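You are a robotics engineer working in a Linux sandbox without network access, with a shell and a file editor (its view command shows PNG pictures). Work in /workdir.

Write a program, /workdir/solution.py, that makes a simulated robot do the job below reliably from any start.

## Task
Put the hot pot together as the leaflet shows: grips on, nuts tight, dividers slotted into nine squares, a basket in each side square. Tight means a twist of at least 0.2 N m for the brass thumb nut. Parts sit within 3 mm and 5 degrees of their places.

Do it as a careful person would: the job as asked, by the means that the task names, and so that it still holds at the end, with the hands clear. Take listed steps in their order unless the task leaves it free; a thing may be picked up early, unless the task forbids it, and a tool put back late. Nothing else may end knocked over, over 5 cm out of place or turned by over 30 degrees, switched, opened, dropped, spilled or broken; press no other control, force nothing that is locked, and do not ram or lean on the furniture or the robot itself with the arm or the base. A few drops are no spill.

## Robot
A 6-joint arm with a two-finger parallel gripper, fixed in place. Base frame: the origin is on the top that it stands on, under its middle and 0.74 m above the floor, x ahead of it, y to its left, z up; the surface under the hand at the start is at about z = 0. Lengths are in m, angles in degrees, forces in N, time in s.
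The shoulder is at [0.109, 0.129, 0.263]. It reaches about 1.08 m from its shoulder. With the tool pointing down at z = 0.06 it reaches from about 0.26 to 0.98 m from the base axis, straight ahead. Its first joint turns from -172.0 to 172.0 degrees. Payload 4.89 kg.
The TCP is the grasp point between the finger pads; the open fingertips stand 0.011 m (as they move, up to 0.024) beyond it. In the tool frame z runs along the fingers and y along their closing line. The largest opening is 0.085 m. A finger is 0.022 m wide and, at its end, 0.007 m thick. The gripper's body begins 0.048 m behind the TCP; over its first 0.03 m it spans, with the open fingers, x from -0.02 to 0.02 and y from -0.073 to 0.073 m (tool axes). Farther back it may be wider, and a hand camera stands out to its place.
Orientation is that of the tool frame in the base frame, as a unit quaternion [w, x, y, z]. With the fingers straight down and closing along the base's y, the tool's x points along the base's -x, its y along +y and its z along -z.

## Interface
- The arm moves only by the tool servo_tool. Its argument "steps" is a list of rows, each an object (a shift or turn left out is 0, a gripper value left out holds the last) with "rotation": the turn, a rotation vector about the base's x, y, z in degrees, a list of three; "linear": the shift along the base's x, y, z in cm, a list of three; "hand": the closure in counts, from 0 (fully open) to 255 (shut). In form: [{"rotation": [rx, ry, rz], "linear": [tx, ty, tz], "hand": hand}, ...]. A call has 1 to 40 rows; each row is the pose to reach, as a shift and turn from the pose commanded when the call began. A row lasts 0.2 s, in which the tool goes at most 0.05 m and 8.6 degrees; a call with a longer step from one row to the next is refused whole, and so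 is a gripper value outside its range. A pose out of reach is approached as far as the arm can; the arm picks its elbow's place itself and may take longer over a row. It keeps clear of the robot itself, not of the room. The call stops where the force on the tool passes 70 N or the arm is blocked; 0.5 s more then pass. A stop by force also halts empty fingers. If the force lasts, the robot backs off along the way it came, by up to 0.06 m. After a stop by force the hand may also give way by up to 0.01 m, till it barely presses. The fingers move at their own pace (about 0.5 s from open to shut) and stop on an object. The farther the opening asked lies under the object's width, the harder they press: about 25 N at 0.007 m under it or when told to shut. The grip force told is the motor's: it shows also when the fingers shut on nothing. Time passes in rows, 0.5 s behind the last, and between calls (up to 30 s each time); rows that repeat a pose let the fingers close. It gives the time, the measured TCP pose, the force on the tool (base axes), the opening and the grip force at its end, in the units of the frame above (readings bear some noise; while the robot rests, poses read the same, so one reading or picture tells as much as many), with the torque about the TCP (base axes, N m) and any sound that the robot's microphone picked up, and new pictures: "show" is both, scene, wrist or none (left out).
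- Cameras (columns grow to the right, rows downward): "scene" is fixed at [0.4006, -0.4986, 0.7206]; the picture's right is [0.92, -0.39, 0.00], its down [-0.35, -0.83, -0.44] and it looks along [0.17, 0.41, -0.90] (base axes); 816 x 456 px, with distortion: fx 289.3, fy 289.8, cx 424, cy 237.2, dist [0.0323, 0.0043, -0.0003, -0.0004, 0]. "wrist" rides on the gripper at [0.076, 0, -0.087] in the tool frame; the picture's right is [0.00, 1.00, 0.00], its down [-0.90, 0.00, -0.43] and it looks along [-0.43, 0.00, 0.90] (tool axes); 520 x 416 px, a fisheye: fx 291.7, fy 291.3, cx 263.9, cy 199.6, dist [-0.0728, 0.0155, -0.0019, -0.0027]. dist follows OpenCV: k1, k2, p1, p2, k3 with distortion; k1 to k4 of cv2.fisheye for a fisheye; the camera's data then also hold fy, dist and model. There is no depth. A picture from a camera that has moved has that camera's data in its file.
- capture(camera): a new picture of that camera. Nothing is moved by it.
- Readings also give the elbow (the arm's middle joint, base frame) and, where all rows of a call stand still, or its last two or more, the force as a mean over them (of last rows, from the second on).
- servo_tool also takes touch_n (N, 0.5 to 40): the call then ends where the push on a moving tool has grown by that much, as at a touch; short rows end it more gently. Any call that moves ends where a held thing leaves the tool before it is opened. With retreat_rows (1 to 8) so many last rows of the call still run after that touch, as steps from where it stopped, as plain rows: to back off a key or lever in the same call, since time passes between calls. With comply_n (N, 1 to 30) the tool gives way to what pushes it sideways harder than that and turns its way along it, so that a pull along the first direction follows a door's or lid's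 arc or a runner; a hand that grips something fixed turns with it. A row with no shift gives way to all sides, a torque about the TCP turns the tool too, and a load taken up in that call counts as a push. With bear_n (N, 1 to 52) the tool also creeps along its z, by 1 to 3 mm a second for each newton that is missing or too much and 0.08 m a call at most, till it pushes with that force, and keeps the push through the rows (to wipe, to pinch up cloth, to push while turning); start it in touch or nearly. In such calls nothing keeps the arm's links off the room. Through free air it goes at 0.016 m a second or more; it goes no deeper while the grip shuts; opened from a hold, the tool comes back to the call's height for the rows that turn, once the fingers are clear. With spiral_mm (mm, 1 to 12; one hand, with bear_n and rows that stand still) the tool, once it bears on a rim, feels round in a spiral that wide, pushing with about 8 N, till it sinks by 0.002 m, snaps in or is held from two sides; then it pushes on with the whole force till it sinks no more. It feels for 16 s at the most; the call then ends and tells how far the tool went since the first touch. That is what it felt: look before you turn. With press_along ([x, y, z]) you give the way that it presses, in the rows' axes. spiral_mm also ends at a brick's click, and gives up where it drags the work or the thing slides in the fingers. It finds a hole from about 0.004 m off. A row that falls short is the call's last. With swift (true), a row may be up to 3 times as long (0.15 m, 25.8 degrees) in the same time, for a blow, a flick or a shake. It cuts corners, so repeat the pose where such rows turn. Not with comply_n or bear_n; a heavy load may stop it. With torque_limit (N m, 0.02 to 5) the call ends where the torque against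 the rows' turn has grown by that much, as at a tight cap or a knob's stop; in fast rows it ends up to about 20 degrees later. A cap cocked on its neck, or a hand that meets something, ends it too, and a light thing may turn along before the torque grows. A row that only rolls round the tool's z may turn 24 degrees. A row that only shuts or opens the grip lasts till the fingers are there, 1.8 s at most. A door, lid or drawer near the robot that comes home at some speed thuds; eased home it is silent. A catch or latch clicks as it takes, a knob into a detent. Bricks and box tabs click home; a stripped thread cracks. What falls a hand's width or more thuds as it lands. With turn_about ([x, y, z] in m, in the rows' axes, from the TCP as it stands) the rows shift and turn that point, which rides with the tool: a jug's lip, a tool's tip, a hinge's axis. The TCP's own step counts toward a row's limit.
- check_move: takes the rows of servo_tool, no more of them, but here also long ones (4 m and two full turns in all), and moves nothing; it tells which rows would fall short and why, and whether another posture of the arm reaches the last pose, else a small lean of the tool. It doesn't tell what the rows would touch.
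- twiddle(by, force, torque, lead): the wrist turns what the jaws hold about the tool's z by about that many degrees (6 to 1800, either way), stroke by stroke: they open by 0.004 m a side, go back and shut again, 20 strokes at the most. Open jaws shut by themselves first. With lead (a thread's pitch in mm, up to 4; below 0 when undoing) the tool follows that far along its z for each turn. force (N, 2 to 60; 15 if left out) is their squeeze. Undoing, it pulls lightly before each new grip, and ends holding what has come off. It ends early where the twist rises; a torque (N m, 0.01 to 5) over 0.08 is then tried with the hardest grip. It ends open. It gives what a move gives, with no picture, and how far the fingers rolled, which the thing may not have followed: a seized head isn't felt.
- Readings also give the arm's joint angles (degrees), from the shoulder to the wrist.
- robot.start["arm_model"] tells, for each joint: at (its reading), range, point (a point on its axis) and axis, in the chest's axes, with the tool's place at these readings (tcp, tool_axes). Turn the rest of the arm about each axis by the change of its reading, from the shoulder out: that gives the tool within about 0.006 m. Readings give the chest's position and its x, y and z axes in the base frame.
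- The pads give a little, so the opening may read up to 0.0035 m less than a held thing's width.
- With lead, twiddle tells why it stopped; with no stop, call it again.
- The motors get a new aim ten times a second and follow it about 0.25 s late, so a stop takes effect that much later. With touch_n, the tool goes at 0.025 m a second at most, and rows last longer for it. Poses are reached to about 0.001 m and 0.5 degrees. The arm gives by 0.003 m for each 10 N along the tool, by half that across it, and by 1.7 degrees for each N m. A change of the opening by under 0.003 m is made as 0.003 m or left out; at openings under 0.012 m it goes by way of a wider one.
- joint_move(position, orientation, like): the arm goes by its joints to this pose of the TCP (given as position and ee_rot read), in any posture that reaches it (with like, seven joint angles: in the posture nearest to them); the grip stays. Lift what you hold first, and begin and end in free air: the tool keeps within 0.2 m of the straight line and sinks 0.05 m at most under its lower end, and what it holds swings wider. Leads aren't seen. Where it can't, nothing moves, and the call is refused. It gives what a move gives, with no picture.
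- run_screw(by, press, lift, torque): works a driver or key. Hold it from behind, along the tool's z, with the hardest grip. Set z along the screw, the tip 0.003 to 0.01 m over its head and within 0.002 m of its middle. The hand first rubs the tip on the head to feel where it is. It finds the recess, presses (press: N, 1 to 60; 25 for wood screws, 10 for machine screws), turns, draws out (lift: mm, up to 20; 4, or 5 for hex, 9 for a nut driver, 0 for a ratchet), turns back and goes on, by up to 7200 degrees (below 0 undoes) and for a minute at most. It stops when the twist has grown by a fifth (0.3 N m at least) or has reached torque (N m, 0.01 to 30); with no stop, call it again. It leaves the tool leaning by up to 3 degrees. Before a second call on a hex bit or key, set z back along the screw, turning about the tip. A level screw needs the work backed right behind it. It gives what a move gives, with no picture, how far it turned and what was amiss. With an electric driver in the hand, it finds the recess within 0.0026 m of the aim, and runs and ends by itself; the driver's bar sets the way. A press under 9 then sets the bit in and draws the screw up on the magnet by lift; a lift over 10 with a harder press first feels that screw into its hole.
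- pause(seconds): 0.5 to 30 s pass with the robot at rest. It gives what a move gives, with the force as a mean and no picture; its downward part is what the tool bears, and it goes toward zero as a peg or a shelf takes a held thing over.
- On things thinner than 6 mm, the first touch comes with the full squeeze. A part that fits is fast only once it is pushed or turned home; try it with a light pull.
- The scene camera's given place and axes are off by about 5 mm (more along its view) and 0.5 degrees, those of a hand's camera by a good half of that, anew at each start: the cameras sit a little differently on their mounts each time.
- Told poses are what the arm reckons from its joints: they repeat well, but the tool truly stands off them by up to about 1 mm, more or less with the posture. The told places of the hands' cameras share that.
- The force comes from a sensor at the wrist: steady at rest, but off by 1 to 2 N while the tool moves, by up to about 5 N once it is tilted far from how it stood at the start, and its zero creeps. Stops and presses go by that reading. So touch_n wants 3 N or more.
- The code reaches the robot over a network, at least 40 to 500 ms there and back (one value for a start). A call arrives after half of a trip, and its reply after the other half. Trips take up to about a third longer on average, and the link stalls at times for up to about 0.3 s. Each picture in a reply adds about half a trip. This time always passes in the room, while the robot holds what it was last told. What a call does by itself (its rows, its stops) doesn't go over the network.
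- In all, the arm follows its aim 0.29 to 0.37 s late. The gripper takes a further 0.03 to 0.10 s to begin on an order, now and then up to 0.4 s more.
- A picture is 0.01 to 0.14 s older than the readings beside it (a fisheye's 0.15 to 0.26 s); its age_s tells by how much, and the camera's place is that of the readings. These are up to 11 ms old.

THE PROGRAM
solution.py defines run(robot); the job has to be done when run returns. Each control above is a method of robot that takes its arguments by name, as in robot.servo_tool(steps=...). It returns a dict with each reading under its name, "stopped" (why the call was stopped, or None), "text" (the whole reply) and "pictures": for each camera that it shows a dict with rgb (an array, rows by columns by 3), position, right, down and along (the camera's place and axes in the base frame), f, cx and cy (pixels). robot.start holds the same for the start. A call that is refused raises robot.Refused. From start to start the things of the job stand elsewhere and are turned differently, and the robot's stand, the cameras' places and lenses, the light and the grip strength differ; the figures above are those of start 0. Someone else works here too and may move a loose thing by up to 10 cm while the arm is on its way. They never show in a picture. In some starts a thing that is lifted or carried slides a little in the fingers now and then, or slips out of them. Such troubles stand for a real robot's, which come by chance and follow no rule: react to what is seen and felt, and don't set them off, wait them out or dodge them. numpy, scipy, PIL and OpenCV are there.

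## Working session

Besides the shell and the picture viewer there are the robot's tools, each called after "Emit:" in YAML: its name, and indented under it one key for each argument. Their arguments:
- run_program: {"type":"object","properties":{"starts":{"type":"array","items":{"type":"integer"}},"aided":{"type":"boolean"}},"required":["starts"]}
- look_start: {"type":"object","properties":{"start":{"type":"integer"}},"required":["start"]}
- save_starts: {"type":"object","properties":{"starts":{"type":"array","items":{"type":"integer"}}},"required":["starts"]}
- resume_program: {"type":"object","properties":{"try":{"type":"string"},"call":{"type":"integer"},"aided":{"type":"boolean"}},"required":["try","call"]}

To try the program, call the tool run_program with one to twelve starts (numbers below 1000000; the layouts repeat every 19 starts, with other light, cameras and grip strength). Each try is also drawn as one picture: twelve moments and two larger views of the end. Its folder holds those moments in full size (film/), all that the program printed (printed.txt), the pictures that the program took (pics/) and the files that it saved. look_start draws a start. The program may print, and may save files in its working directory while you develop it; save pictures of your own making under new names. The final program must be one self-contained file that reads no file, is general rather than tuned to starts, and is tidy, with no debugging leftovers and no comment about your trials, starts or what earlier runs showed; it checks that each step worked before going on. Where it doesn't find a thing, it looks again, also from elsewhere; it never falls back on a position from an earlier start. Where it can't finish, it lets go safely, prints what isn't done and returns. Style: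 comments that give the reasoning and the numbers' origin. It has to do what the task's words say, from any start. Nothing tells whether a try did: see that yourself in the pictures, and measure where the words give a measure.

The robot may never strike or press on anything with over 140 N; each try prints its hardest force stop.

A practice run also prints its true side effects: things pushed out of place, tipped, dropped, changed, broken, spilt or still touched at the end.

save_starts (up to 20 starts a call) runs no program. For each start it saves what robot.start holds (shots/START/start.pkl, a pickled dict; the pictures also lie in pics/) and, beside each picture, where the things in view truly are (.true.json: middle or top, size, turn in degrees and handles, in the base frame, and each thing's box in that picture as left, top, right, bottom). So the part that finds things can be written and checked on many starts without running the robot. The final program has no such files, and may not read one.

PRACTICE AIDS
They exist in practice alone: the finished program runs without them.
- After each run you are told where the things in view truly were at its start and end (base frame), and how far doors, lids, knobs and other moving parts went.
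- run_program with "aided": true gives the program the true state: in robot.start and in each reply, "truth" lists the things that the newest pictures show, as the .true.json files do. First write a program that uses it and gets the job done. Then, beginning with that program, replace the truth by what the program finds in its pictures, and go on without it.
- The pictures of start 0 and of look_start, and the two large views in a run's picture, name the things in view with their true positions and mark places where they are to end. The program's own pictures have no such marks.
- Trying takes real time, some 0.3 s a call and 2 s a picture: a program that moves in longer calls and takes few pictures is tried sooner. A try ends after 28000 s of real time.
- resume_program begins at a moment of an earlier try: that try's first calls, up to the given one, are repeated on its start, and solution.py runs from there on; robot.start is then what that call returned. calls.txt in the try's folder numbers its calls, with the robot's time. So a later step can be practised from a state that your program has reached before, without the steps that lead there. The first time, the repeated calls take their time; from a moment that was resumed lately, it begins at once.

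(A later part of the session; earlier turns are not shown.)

```bash
cd /workdir; ls dev dev/src; wc -l dev/src/*.py solution.py; cat dev/build.sh
```

```text
dev:
above.py
base.py
build.sh
cam.py
drops.py
e1.py
e2.py
e3.py
e4.py
e5.py
e6.py
ed.py
fit1.npy
fit1.py
lay.py
layouts.json
lib.py
log.sh
moved.py
plan.py
rect1.py
rect2.py
rect3.py
runlib.py
sheet.py
slides.py
src
src_v1
survey_runs.json
t_cal.py
t_cls.py
t_col.py
t_div.py
t_fallen.py
t_fit.py
t_pot.py
t_shape.py
t_shape2.py
t_slot.py
t_wall.py
t_wall2.py
tools.py

dev/src:
00_head.py
05_parts.py
10_camera.py
20_world.py
30_arm.py
40_find.py
50_measure.py
55_fallen.py
60_cell.py
70_take.py
80_put.py
85_recover.py
90_job.py
dbg.py
t1.py
t2.py
t3.py
t4.py
t5.py
    98 dev/src/00_head.py
    95 dev/src/05_parts.py
   100 dev/src/10_camera.py
   147 dev/src/20_world.py
   185 dev/src/30_arm.py
   156 dev/src/40_find.py
   183 dev/src/50_measure.py
   237 dev/src/55_fallen.py
   185 dev/src/60_cell.py
   308 dev/src/70_take.py
   178 dev/src/80_put.py
   370 dev/src/85_recover.py
   109 dev/src/90_job.py
    57 dev/src/dbg.py
    22 dev/src/t1.py
    11 dev/src/t2.py
    12 dev/src/t3.py
    44 dev/src/t4.py
     0 dev/src/t5.py
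  2408 solution.py
  4905 total
#!/bin/bash
# build.sh [final | test-file]
cd /workdir
if [ "$1" = final ]; then cat dev/src/[0-9][0-9]_*.py | grep -v '#DBG' > solution.py
elif [ -n "$1" ]; then cat dev/src/[0-9][0-9]_*.py dev/src/$1 dev/src/dbg.py > solution.py
else cat dev/src/[0-9][0-9]_*.py dev/src/dbg.py > solution.py; fi
python3 -m py_compile solution.py && wc -l solution.py
```

```bash
cd /workdir; cat dev/src/00_head.py dev/src/05_parts.py dev/src/10_camera.py dev/src/20_world.py
```

```text
"""Puts the nine-square hot pot together in the leaflet's order.

Lengths are in metres, angles in degrees, all in the base frame unless said otherwise.
A tool pose is [x, y, z, yaw, pitch, roll]: the hand camera looks towards the heading `yaw` and
the jaws close across it; `pitch` leans the fingers from straight down towards that heading, and
`roll` leans them to its right.
"""
import collections
import contextlib
import copy
import functools
import itertools
import math

import cv2
import numpy as np
from scipy import ndimage
from scipy.optimize import least_squares, minimize
from scipy.spatial.transform import Rotation

UP = np.array([0.0, 0.0, 1.0])


class Trouble(Exception):
    """A step did not go as it should; the message says what was seen or felt."""


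class NoWay(Trouble):
    """A move was not begun, since the arm would not get there freely."""


class Stuck(NoWay):
    """A move ended short of its goal."""


class Astray(Trouble):
    """A part is not where or how it should be, but somewhere near `spot`."""

    def __init__(self, message, spot):
        super().__init__(message)
        self.spot = spot


class Dropped(Astray):
    """What the hand held has left it."""


def unit(v):
    return v / np.linalg.norm(v, axis=-1, keepdims=True)


def wrap(angle, period=360.0):
    return (angle + period / 2) % period - period / 2


def apart(a, b):
    return math.hypot(a[0] - b[0], a[1] - b[1])


def heading(yaw):
    a = np.radians(yaw)
    return np.stack([np.cos(a), np.sin(a), np.zeros_like(a)], -1)


def bearing(v):
    return np.degrees(np.arctan2(v[..., 1], v[..., 0]))


def level_axes(yaw):
    return np.stack([heading(yaw), heading(yaw + 90.0), UP], -1)


def tool_axes(pose):
    """The tool's x, y and z as columns, for one pose or for many."""
    ahead, left = heading(pose[..., 3]), heading(pose[..., 3] + 90.0)
    pitch, roll = np.radians(pose[..., 4:5]), np.radians(pose[..., 5:6])
    down = ahead * np.sin(pitch) - UP * np.cos(pitch)
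    return np.stack([-ahead * np.cos(pitch) - UP * np.sin(pitch), left * np.cos(roll) + down * np.sin(roll),
                     down * np.cos(roll) - left * np.sin(roll)], -1)


def make_pose(point, yaw, pitch=0.0, roll=0.0):
    return np.array([*point, yaw, pitch, roll], float)


def pose_of(point, axes):
    x, y, z = axes.T
    return make_pose(point, bearing(-x), *np.degrees([math.asin(-x[2]), math.atan2(-y[2], -z[2])]))


def shifted(pose, by):
    return pose + [*by, 0.0, 0.0, 0.0]


def raised(pose, by):
    return shifted(pose, by * UP)


# ---------------------------------------------------------------------------------- the parts
# Sizes as measured in the hand camera's pictures. A thing's origin is the middle of its foot and
# its x runs along its length; the pot's x runs through both lugs.

RIM_RADIUS, RIM_TOP, POT_FLOOR = 0.1158, 0.0717, 0.004
LUG_END, LUG_HALF_WIDTH, LUG_TOP = 0.160, 0.033, 0.058
STUD_X, STUD_TOP = 0.146, 0.084
GRIP_HALF, GRIP_HEIGHT, HOLE_PITCH = (0.040, 0.014), 0.014, 0.025
NUT_RADIUS, NUT_COLLAR, NUT_HEIGHT = 0.0125, 0.004, 0.014
NUT_TOP = LUG_TOP + GRIP_HEIGHT + NUT_HEIGHT   # once it is tight
DIVIDER_HALF, DIVIDER_HEIGHT, SLOT_X = 0.103, 0.058, 0.036
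RACK_TOP, RACK_POSTS = 0.068, 0.028            # the tops of its dividers and of its posts
RACK_SLOTS = (-0.06, -0.02, 0.02, 0.06)
BASKET_RADIUS, BASKET_RIM = 0.027, 0.0514
KNOB_RADIUS, KNOB_FOOT, KNOB_TOP = 0.0076, 0.079, 0.111
SQUARE_X = 0.0737                              # midway between a divider and the pot's wall
LEAFLET_HALF, LEAFLET_TOP, LEAFLET_DEPTH = 0.21, 0.265, 0.195
LOOSE_KINDS, ROUND_KINDS = ("grip", "nut", "basket"), ("nut", "basket")


class Thing:
    def __init__(self, kind, place, axes):
        self.kind, self.place, self.axes = kind, np.array(place, float), axes

    @property
    def yaw(self):
        return bearing(self.axes[:, 1]) - 90.0

    @property
    def tilt(self):
        return math.degrees(math.acos(np.clip(self.axes[2, 2], -1.0, 1.0)))

    @property
    def middle(self):
        return self.point([0.0, 0.0, MIDDLES[self.kind]])

    @property
    def skin(self):
        return self.point(SKINS[self.kind])

    def point(self, local):
        return self.place + np.asarray(local, float) @ self.axes.T

    def moved(self, change):
        """A copy shifted and turned (radians) along its own axes."""
        return Thing(self.kind, self.point(change[:3]),
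                     self.axes @ Rotation.from_rotvec(change[3:6]).as_matrix())

    def nudged(self, change):
        """A copy shifted along its own axes and turned (radians) about its middle."""
        moved = self.moved(change)
        return centred(self.kind, self.middle + moved.place - self.place, moved.axes)

    def flipped(self):
        return self.nudged(np.array([0.0, 0.0, 0.0, math.pi, 0.0, 0.0]))


def upright(kind, place, yaw):
    return Thing(kind, place, level_axes(yaw))


def box(half_x, half_y, low, high):
    return np.array(list(itertools.product((-half_x, half_x), (-half_y, half_y), (low, high))))


def sheet(half_x, half_y, height):
    """Points about a centimetre apart on the two long sides of a box."""
    along, up = np.linspace(-half_x, half_x, round(200 * half_x) + 1), np.linspace(0, height, round(100 * height) + 1)
    return np.array(list(itertools.product(along, {-half_y, half_y}, up)))


def rings(*levels):
    """Points round a turned body, given as (radius, height) pairs."""
    return np.vstack([radius * heading(np.arange(0.0, 360.0, 15.0)) + height * UP for radius, height in levels])


# The coloured body of each small part, as points of its convex hull.
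BODIES = {"grip": box(*GRIP_HALF, 0.0, GRIP_HEIGHT),
          "nut": rings((0.007, 0.0), (NUT_RADIUS, NUT_COLLAR), (NUT_RADIUS, NUT_HEIGHT)),
          "basket": rings((0.005, KNOB_FOOT), (KNOB_RADIUS, KNOB_FOOT + 0.003),
                          (KNOB_RADIUS, KNOB_TOP - 0.006), (0.005, KNOB_TOP))}
CUP = rings((BASKET_RADIUS, 0.0), (BASKET_RADIUS, BASKET_RIM))

# Points all over each part, and the height of the middle about which it is turned over.
SKINS = {"grip": sheet(*GRIP_HALF, GRIP_HEIGHT), "nut": BODIES["nut"],
         "basket": np.vstack([BODIES["basket"], CUP, rings((BASKET_RADIUS, BASKET_RIM / 2))]),
         "divider": sheet(DIVIDER_HALF, 0.0, DIVIDER_HEIGHT)}
MIDDLES = {"grip": GRIP_HEIGHT / 2, "nut": (NUT_COLLAR + NUT_HEIGHT) / 2, "basket": (KNOB_FOOT + KNOB_TOP) / 2,
           "divider": DIVIDER_HEIGHT / 2}


def centred(kind, middle, axes):
    return Thing(kind, middle - MIDDLES[kind] * axes[:, 2], axes)


# ---------------------------------------------------------------------------------- pictures

TABLE_RGB = np.array([128.0, 150.0, 128.0])    # balancing the table to this makes the steel grey
WIDEST = 1.3                                   # radians off the axis, beyond any picture's corner


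class View:
    """One picture with its camera model, its colours balanced on the green table."""

    def __init__(self, picture, opening=0.085, mount=np.zeros(6)):
        self.told_place = np.array(picture["position"], float)
        axes = np.array([picture["right"], picture["down"], picture["along"]], float).T
        self.told_axes = Rotation.from_matrix(axes).as_matrix()
        self.focal = np.array([picture["f"], picture.get("fy", picture["f"])])
        self.middle = np.array([picture["cx"], picture["cy"]])
        self.lens = np.array(picture.get("dist", np.zeros(4)), float)
        self.fisheye = picture.get("model") == "fisheye"
        self.set_mount(mount)

        rgb = picture["rgb"].astype(np.float32)
        self.burnt = rgb.max(-1) > 250
        r, g, b = np.moveaxis(rgb, -1, 0)
        table = (g - (r + b) / 2 > 0.09 * g) & (g > 1.03 * r) & (g > 50)
        if table.sum() > 500:
            rgb *= (TABLE_RGB / np.median(rgb[table], axis=0)).astype(np.float32)
        self.rgb = rgb
        self.free = self.unhidden(opening) if self.fisheye else np.ones_like(table)

    def set_mount(self, mount):
        """`mount`: the camera's shift and turn (radians) off its told place, in its own axes."""
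        self.place = self.told_place + self.told_axes @ mount[:3]
        self.axes = self.told_axes @ Rotation.from_rotvec(mount[3:]).as_matrix()

    def unhidden(self, opening):
        """Pixels inside the fisheye's circle that the fingers leave free (their outline as it
        shows in the hand camera's pictures, a few pixels wider)."""
        row, col = np.indices(self.rgb.shape[:2])
        side = np.abs(col - self.middle[0])
        beside = side - (44 + 1300 * opening)
        between = (side < 1060 * opening - 8) & (row < 358)
        outside = (beside > 0) & (row < 282 + 0.4 * beside)
        ahead = row < 226 + 210 * opening
        return (np.hypot(side, row - self.middle[1]) < 286) & (ahead | between | outside)

    def without(self, bodies):
        """A copy that is blind where these convex bodies (each a set of points) show."""
        hidden = np.zeros(self.free.shape, np.uint8)
        for body in bodies:
            cv2.fillConvexPoly(hidden, cv2.convexHull(self.project(body).round().astype(np.int32)), 1)
        view = copy.copy(self)
        view.free = self.free & (cv2.dilate(hidden, np.ones((7, 7), np.uint8)) == 0)
        return view

    def radius_at(self, angle):
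        t = angle if self.fisheye else np.tan(angle)
        terms = self.lens if self.fisheye else self.lens[:2]
        return t * np.polyval([*terms[::-1], 1.0], t * t)

    def project(self, points):
        q = (points - self.place) @ self.axes
        across = np.hypot(q[..., 0], q[..., 1]) + 1e-12
        radius = self.radius_at(np.minimum(np.arctan2(across, q[..., 2]), WIDEST))
        return q[..., :2] * (radius / across)[..., None] * self.focal + self.middle

    def rays(self, pixels):
        flat = (pixels - self.middle) / self.focal + 1e-12
        angles = np.linspace(0.0, WIDEST, 200)
        angle = np.interp(np.linalg.norm(flat, axis=-1, keepdims=True), self.radius_at(angles), angles)
        return np.concatenate([unit(flat) * np.sin(angle), np.cos(angle)], -1) @ self.axes.T

    def read(self, image, points):
        """Values of `image` where a grid of points shows; NaN where the camera sees nothing."""
        return self.at(image, self.project(points))

    def at(self, image, pixels):
        image = np.where(self.free, image, np.nan).astype(np.float32)
        return cv2.remap(image, pixels.astype(np.float32), None, cv2.INTER_LINEAR,
                         borderValue=math.nan)

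    def looks(self):
        """How much each pixel looks like each material, from 0 to 1. The limits lie between the
        materials' hues, which hold in shade. As (warm, yellow): table (-0.14, 0.14), steel (0, 0),
        grip (0.31, 0.23), rack (0.18, 0.27), brass (0.18, 0.58), a basket's knob (0.63, 0.18)."""
        r, g, b = np.moveaxis(cv2.GaussianBlur(self.rgb, (3, 3), 0.6) + 4.0, -1, 0)
        warm, yellow = (r - g) / np.maximum(r, g), (g - b) / np.maximum(g, b)
        grey = ramp(warm, -0.09, -0.04) * ramp(warm, 0.16, 0.10) * ramp(np.abs(yellow), 0.17, 0.11)
        return {"table": ramp(warm, -0.04, -0.09) * ramp(yellow, 0.02, 0.07),
                "steel": grey * ramp(g, 35.0, 50.0),
                "paper": grey * ramp(g, 90.0, 130.0),
                "wood": ramp(warm, 0.14, 0.22) * ramp(np.abs(warm - yellow - 0.08), 0.19, 0.12),
                "rack": ramp(warm, 0.03, 0.09) * ramp(np.abs(warm - yellow + 0.09), 0.19, 0.12) * ramp(yellow, 0.12, 0.18),
                "brass": ramp(yellow - warm, 0.20, 0.30) * ramp(warm, -0.06, 0.0),
                "red": ramp(warm - yellow, 0.20, 0.32) * ramp(warm, 0.25, 0.35)}


def ramp(value, zero_at, one_at):
    return np.clip((value - zero_at) / (one_at - zero_at), 0.0, 1.0)


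# ---------------------------------------------------------------------------------- the room

# The arm's lengths, from the joint places in robot.start["arm_model"].
SHOULDER = np.array([0.06, 0.0, 0.263])        # on the first joint's axis
UPPER_ARM, FOREARM, WRIST_LINK, HAND_LENGTH = 0.425, 0.392, 0.100, 0.242
SIDE_OFFSET = 0.134                            # the hand stands this far left of the arm's plane
STRETCH = (0.160, 0.803)                       # shoulder to wrist, short of the elbow's limits
WRIST_TURN = 168.0                             # the last joint stops at 175


def finger_reach(opening):
    """How far the fingertips stand beyond the TCP: they swing on a 57 mm link, from 11 mm when
    open to 24 mm when shut."""
    return math.sqrt(0.05715 ** 2 - (opening / 2 - 0.0049) ** 2) - 0.033


def hand_balls(opening):
    """Balls (x, y, z, radius in the tool's axes) that cover the fingers, the body and the camera."""
    tip, half = finger_reach(opening) + 0.001, opening / 2
    finger = [(0.007, half + 0.0035, tip - 0.004, 0.0045), (-0.007, half + 0.0035, tip - 0.004, 0.0045),
              (0.0, half + 0.005, tip - 0.022, 0.012), (0.0, half + 0.015, tip - 0.048, 0.019),
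              (0.0, half / 2 + 0.038, tip - 0.072, 0.020), (0.0, 0.053, -0.070, 0.022)]
    body = [(0.0, 0.0, -0.072, 0.025), (0.0, 0.0, -0.115, 0.045), (0.0, 0.0, -0.170, 0.045),
            (0.082, 0.0, -0.090, 0.033), (0.055, 0.0, -0.115, 0.020), (-0.044, 0.0, -0.100, 0.036)]
    return np.array(finger + [(x, -y, z, r) for x, y, z, r in finger] + body)


def posture(poses):
    """For tool poses: how far each lies within reach (below 0: out of it), the first joint's
    angle, and balls that cover the arm's links with the elbow up."""
    axes = tool_axes(poses)
    hand, ahead = axes[..., 2], -axes[..., 0]
    wrist = poses[:, :3] - HAND_LENGTH * hand
    out = wrist - SHOULDER
    radius = np.maximum(np.hypot(out[:, 0], out[:, 1]), SIDE_OFFSET + 1e-6)
    swing = bearing(out) - np.degrees(np.arcsin(SIDE_OFFSET / radius))
    forward, left = heading(swing), heading(swing + 90.0)
    link = unit(np.cross(hand, left))
    knuckle = wrist - WRIST_LINK * link
    u, v = ((knuckle - SHOULDER) * forward).sum(1), knuckle[:, 2] - SHOULDER[2]
    stretch = np.hypot(u, v)
    roll = np.degrees(np.arctan2((np.cross(link, ahead) * hand).sum(1), (link * ahead).sum(1)))
    spare = np.min([stretch - STRETCH[0], STRETCH[1] - stretch, u - 0.03,
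                    (WRIST_TURN - np.abs(roll)) * 0.002], axis=0)

    cosine = (UPPER_ARM ** 2 + stretch ** 2 - FOREARM ** 2) / (2 * UPPER_ARM * stretch)
    rise = (np.arctan2(v, u) + np.arccos(np.clip(cosine, -1, 1)))[:, None]
    elbow = SHOULDER + UPPER_ARM * (np.cos(rise) * forward + np.sin(rise) * UP)
    forearm_end = knuckle - SIDE_OFFSET * left
    centres = [wrist, knuckle]
    centres += [elbow + t * (forearm_end - elbow) for t in np.linspace(0, 1, 7)]
    centres += [SHOULDER + t * (elbow - SHOULDER) + SIDE_OFFSET * left for t in np.linspace(0.2, 1, 5)]
    return spare, swing, np.stack(centres, 1)


# The radii of those balls: joint housings, and the thinner tubes between them.
LINK_RADII = np.array([0.055, 0.062, 0.062, *[0.048] * 5, *[0.062] * 6])


def block(centre, yaw, half_x, half_y, top, rounding=0.0, bottom=-1.0):
    """An upright obstacle: a rectangle grown by `rounding`, from `bottom` up to `top`."""
    return [centre[0], centre[1], yaw, half_x, half_y, top, rounding, bottom]


STAND = [block((0.02, -0.04), 0.0, 0.135, 0.17, 0.10),     # the plate that the robot stands on
         block((-0.08, -0.165), 0.0, 0.0, 0.0, 1.2, 0.035)]    # and the pole on its corner
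COLUMN = [block(SHOULDER, 0.0, 0.0, 0.0, 0.34, 0.085)]     # the robot's own foot


def blocks_of(thing):
    place, yaw = thing.place, thing.yaw
    if thing.kind == "leaflet":
        steps = [(0.165 * k / 10, LEAFLET_TOP * (k + 1) / 10) for k in range(10)]      # a tent, as a stair
        return [block(thing.point([(front + LEAFLET_DEPTH) / 2, 0, 0]), yaw, (LEAFLET_DEPTH - front) / 2,
                      LEAFLET_HALF + 0.01, top) for front, top in steps]
    if thing.kind == "wall":
        return [block(thing.point([1.0, 0, 0]), yaw, 1.01, 3.0, 3.0)]                  # with 1 cm to spare
    if thing.kind.startswith("pot"):
        return [block(place, yaw, 0.0, 0.0, RIM_TOP, RIM_RADIUS)] + [
            block(thing.point([x, 0, 0]), yaw, *GRIP_HALF[::-1], NUT_TOP) for x in (STUD_X, -STUD_X)]
    foot = place[2]
    shapes = {"rack": [(0.0, 0.0, RACK_TOP, 0.125)],
              "divider": [(DIVIDER_HALF, 0.001, foot + DIVIDER_HEIGHT, 0.0)],
              "grip": [(*GRIP_HALF, foot + GRIP_HEIGHT, 0.0, foot)],
              "nut": [(0.0, 0.0, foot + NUT_HEIGHT, NUT_RADIUS, foot)],
              "basket": [(0.0, 0.0, foot + BASKET_RIM, BASKET_RADIUS), (0.0, 0.0, foot + KNOB_TOP, KNOB_RADIUS)]}
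    return [block(place, yaw, *shape) for shape in shapes[thing.kind]]


def details_of(thing):
    """The bare pot and the bare rack piece by piece, for reaching into them."""
    def both(x, y, *shape):
        return [block(thing.point([side * x, y, 0.0]), thing.yaw, *shape) for side in (1, -1)]

    if thing.kind == "rack":
        posts = [b for y in RACK_SLOTS for b in both(0.06, y, 0.008, 0.009, RACK_POSTS)]
        return [block(thing.place, thing.yaw, 0.07, 0.08, RACK_TOP - DIVIDER_HEIGHT), *posts]
    wall = [block(thing.point((RIM_RADIUS - 0.0035) * heading(turn)), thing.yaw + turn, 0.0033, 0.01, RIM_TOP)
            for turn in np.arange(0.0, 360.0, 10.0)]
    guides = [b for y in (SLOT_X, -SLOT_X) for b in both(0.098, y, 0.007, 0.004, 0.06)]
    lugs = both(LUG_END - 0.023, 0.0, 0.023, LUG_HALF_WIDTH, LUG_TOP, 0.0, LUG_TOP - 0.004)
    studs = both(STUD_X, 0.0, 0.0, 0.0, STUD_TOP, 0.003, LUG_TOP)
    return [block(thing.place, 0.0, 0.0, 0.0, POT_FLOOR, 0.11), *wall, *guides, *lugs, *studs]


def block_round(part):
    """One obstacle round a part that lies any way up."""
    axis = part.axes[:, 2 if part.kind == "basket" else 0]
    axes = level_axes(bearing(axis))
    low, high = (part.skin @ axes).min(0), (part.skin @ axes).max(0)
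    return block(axes @ (low + high) / 2, bearing(axis), *(high - low)[:2] / 2, high[2])


def load_balls(held):
    """Balls that cover a held thing, whose place and axes are given in the tool's."""
    local = {"grip": [(x, 0.0, 0.014, 0.015) for x in (-0.028, 0.0, 0.028)],
             "nut": [(0.0, 0.0, 0.013, 0.014)],
             "basket": [(0.0, 0.0, 0.026, 0.032)],
             "divider": [(x, 0.0, z, 0.016) for x in np.linspace(-0.09, 0.09, 7) for z in (0.015, 0.043)]}[held.kind]
    return np.array([[*held.point(ball[:3]), ball[3]] for ball in local])


def distance(points, blocks):
    """From each point to the nearest block; below 0 inside one."""
    x, y, yaw, half_x, half_y, top, rounding, bottom = np.array(blocks).T
    dx, dy = points[..., :1] - x, points[..., 1:2] - y
    c, s = np.cos(np.radians(yaw)), np.sin(np.radians(yaw))
    u, v = np.abs(dx * c + dy * s) - half_x, np.abs(dy * c - dx * s) - half_y
    flat = np.hypot(np.maximum(u, 0), np.maximum(v, 0)) + np.minimum(np.maximum(u, v), 0) - rounding
    over = np.maximum(points[..., 2:] - top, bottom - points[..., 2:])
    return (np.hypot(np.maximum(flat, 0), np.maximum(over, 0))
            + np.minimum(np.maximum(flat, over), 0)).min(-1)


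def clearance(poses, balls, blocks):
    """For each pose, the least gap from the hand (with its load) and the arm to the obstacles,
    the shoulder's own housing among them; a pose out of reach gets -1."""
    spare, swing, links = posture(poses)
    centres = poses[:, None, :3] + np.einsum("nij,mj->nmi", tool_axes(poses), balls[:, :3])
    housing = np.linalg.norm(centres - SHOULDER - SIDE_OFFSET * heading(swing + 90.0)[:, None], axis=-1) - 0.10
    hand = np.minimum(distance(centres, blocks + STAND + COLUMN), housing) - balls[:, 3]
    arm = np.minimum(distance(links, blocks + STAND), links[..., 2]) - LINK_RADII
    # The fingertips are meant to come down to the table, the rest of the hand is not.
    table = np.where(balls[:, 2] < -0.015, centres[..., 2] - balls[:, 3], np.inf)
    return np.where(spare < 0, -1.0, np.min([hand.min(1), arm.min(1), table.min(1)], axis=0))
```

```bash
cd /workdir; cat dev/src/30_arm.py
```

```text
# ---------------------------------------------------------------------------------- moving

# Openings that the jaws reach at these closure counts, as the gripper reads them.
JAW_OPENINGS = [0.0, 0.0099, 0.0211, 0.0320, 0.0419, 0.0640, 0.0851]
JAW_COUNTS = [255, 224, 192, 160, 128, 64, 0]
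ROW_SHIFT, ROW_TURN = 0.042, 7.0               # a row may go 0.05 m and 8.6 degrees


def to_polar(pose):
    """[radius, bearing, z, yaw from the arm's plane, pitch, roll] about the first joint. Paths that
    are straight in these terms neither cut through the base nor wind the wrist past its stop."""
    out = pose[:3] - SHOULDER
    swing = posture(pose[None])[1][0]
    yaw = swing + wrap(pose[3] - swing)
    return np.array([math.hypot(out[0], out[1]), bearing(out), pose[2], yaw - bearing(out), *pose[4:]])


def from_polar(polar):
    flat = SHOULDER + polar[:, :1] * heading(polar[:, 1])
    return np.column_stack([flat[:, :2], polar[:, 2], polar[:, 3] + polar[:, 1], polar[:, 4:]])


def in_rows(dense):
    """Picks rows from a densely sampled path, starting and ending gently."""
    turns = Rotation.from_matrix(tool_axes(dense))
    cost = np.maximum(np.linalg.norm(np.diff(dense[:, :3], axis=0), axis=1) / ROW_SHIFT,
                      np.degrees((turns[1:] * turns[:-1].inv()).magnitude()) / ROW_TURN)
    along = np.concatenate([[0.0], np.cumsum(cost + 1e-9)])
    count = math.ceil(along[-1]) + 2
    pace = np.minimum(1.0, 0.4 * np.minimum(np.arange(count) + 1, count - np.arange(count)))
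    at = np.cumsum(pace) / pace.sum() * along[-1]
    return np.column_stack([np.interp(at, along, column) for column in dense.T])


def polar_path(corners):
    legs = [from_polar(np.linspace(a, b, 30)) for a, b in zip(corners, corners[1:])]
    return in_rows(np.vstack(legs))


def above(polar, height):
    """A polar pose raised to `height`, and drawn in as far as the arm's reach then calls for."""
    if polar[2] >= height:
        return polar
    options = np.array([[polar[0] - inward, polar[1], height, *polar[3:]] for inward in np.arange(0.0, 0.1, 0.01)])
    return options[np.argmax(posture(from_polar(options))[0] > 0.002)]


def is_free(rows, start, balls, blocks, margin):
    """Whether these rows keep `margin` off everything. From a start that is closer than that to
    something, they have to lead steadily out."""
    poses = np.vstack([start, rows, (rows[1:] + rows[:-1]) / 2])
    gaps = clearance(poses, balls, blocks)
    leaving = max(gaps[0], -0.05) - 0.002 + 0.1 * np.linalg.norm(poses[:, :3] - start[:3], axis=1)
    return (gaps >= np.minimum(margin, leaving))[1:].all()


def route(start, goal, balls, blocks, lowest):
    """Rows that go up to at least `lowest`, across and down, 15 mm off everything (or as far off
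    as the ends are); or None. Where no plain arc will do, the arm swings before or after it
    changes its reach, or swings and turns the hand at mid reach."""
    ends = clearance(np.array([start, goal]), balls, blocks)
    if ends[1] < 0:
        return None
    margin = np.clip(ends.min() - 0.002, 0.0, 0.015)
    a, b = to_polar(start), to_polar(goal)
    half = (a + b) / 2
    detours = ([], [(a[0], half)], [(b[0], half)], *([(radius, a), (radius, b)] for radius in (0.55, 0.75, 0.42)),
               [(a[0], (a + half) / 2), (0.55, half), (0.55, b)], [(b[0] - 0.1, b)])
    for detour, height in itertools.product(detours, lowest + np.array([0.0, 0.05, 0.12, 0.2])):
        over_a, over_b = above(a, height), above(b, height)
        level = max(over_a[2], over_b[2])
        rows = polar_path([a, over_a, *([radius, c[1], level, *c[3:]] for radius, c in detour), over_b, b])
        if is_free(rows, start, balls, blocks, margin):
            return rows
    return None


class Arm:
    """The robot's controls in terms of absolute poses."""

    def __init__(self, robot):
        self.robot = robot
        self.mount = np.zeros(6)
        self.bias = np.zeros(3)
        self.sightings = []
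        self.take(robot.start)

    def take(self, reading):
        """Keeps a reading. Rows count from the last commanded pose, which is taken to be the
        measured one; so each move also works off the small error that the last one left."""
        self.reading = reading
        w, x, y, z = reading["ee_rot"]
        self.point = np.array(reading["position"], float) - self.bias
        self.axes = Rotation.from_quat([x, y, z, w]).as_matrix()
        self.opening = reading["opening"]
        return reading

    @property
    def pose(self):
        return pose_of(self.point, self.axes)

    def rows_to(self, poses):
        turns = Rotation.from_matrix(tool_axes(poses) @ self.axes.T)
        return [{"linear": ((pose[:3] - self.point) * 100).tolist(), "rotation": turn.tolist()}
                for pose, turn in zip(poses, turns.as_rotvec(degrees=True))]

    def call(self, control, **arguments):
        """Works one of the robot's controls; returns why it was stopped, if it was."""
        try:
            return self.take(getattr(self.robot, control)(**arguments))["stopped"] or ""
        except self.robot.Refused as refusal:
            raise Trouble(f"{control} was refused: {refusal}") from refusal

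    def servo(self, rows, **options):
        before = self.opening
        stop = self.call("servo_tool", steps=rows, **options)
        emptied = "hand" not in rows[0] and before > 0.001 and self.opening < min(before / 2, 0.0007)
        if "left the tool" in stop or emptied:
            raise Dropped("it slipped out of the fingers", self.point)
        return stop

    def follow(self, poses, **options):
        """Runs through the poses and comes to rest; tells whether a touch that was asked for ended
        that. From anything else that stops it, the arm draws back the way it came."""
        most = 22 if np.ptp(poses[:, 3]) > 90 else 39      # a call stays under half a turn
        for part in np.array_split(poses, math.ceil(len(poses) / most)):
            path, rows = np.vstack([self.pose, part]), self.rows_to(part)
            stop = self.servo(rows + rows[-1:], **options)
            if "force" in stop and "touch_n" in options:
                return True
            if stop:
                here = np.argmin([np.abs(self.offset_to(pose) * [1, 1, 1, 0.005, 0.005, 0.005]).sum() for pose in path])
                self.servo(self.rows_to(self.line_to(path[max(0, here - 2)])))
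            if stop or "out of reach" in self.reading["text"]:
                raise Stuck(f"a move ended early: {stop or 'out of reach'}")
        return False

    def offset_to(self, goal):
        offset = goal - self.pose
        offset[3] = wrap(offset[3])
        return offset

    def line_to(self, goal):
        return in_rows(self.pose + np.linspace(0, self.offset_to(goal), 10))

    def straight(self, goal):
        self.follow(self.line_to(goal))

    def settle_on(self, goal):
        """Long moves end up to 1 mm and 0.5 degrees off; short ones take most of that away."""
        for _ in range(4):
            offset = self.offset_to(goal)
            if np.abs(offset[:3]).max() < 0.00025 and np.abs(offset[3:]).max() < 0.15:
                break
            self.straight(goal)

    def feel(self, goal, force, pace=0.002):
        """A slow straight move (`pace` a row, as a stop takes effect 0.3 s late) that ends at a
        touch; tells whether it did."""
        offset = self.offset_to(goal)
        count = min(39, math.ceil(np.linalg.norm(offset[:3]) / pace + 0.1))
        return self.follow(self.pose + np.linspace(0, offset, count + 1)[1:], touch_n=force)

    def jaws(self, opening):
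        count = float(np.interp(opening, JAW_OPENINGS, JAW_COUNTS))
        self.servo([{"hand": count}] * 3)
        return self.opening

    def look(self):
        """A picture from the hand, after a rest longer than the picture's age."""
        self.servo([{}] * 2, show="wrist")
        view = View(self.reading["pictures"]["wrist"], self.opening, self.mount)
        self.sightings.append((view.told_axes, self.reading["position"] - view.told_place))
        return view

    def find_bias(self):
        """The told places of the tool and of its camera disagree by up to a millimetre, the same
        way all over the table. Pictures taken all ways round tell that from the fixed step
        between the two; from here on the tool is read in the camera's terms."""
        design = np.vstack([np.hstack([axes, np.eye(3)[:, :2]]) for axes, _ in self.sightings])
        steps = np.concatenate([step for _, step in self.sightings])
        self.bias[:2] = np.linalg.lstsq(design, steps, rcond=None)[0][3:]
        self.take(self.reading)
```

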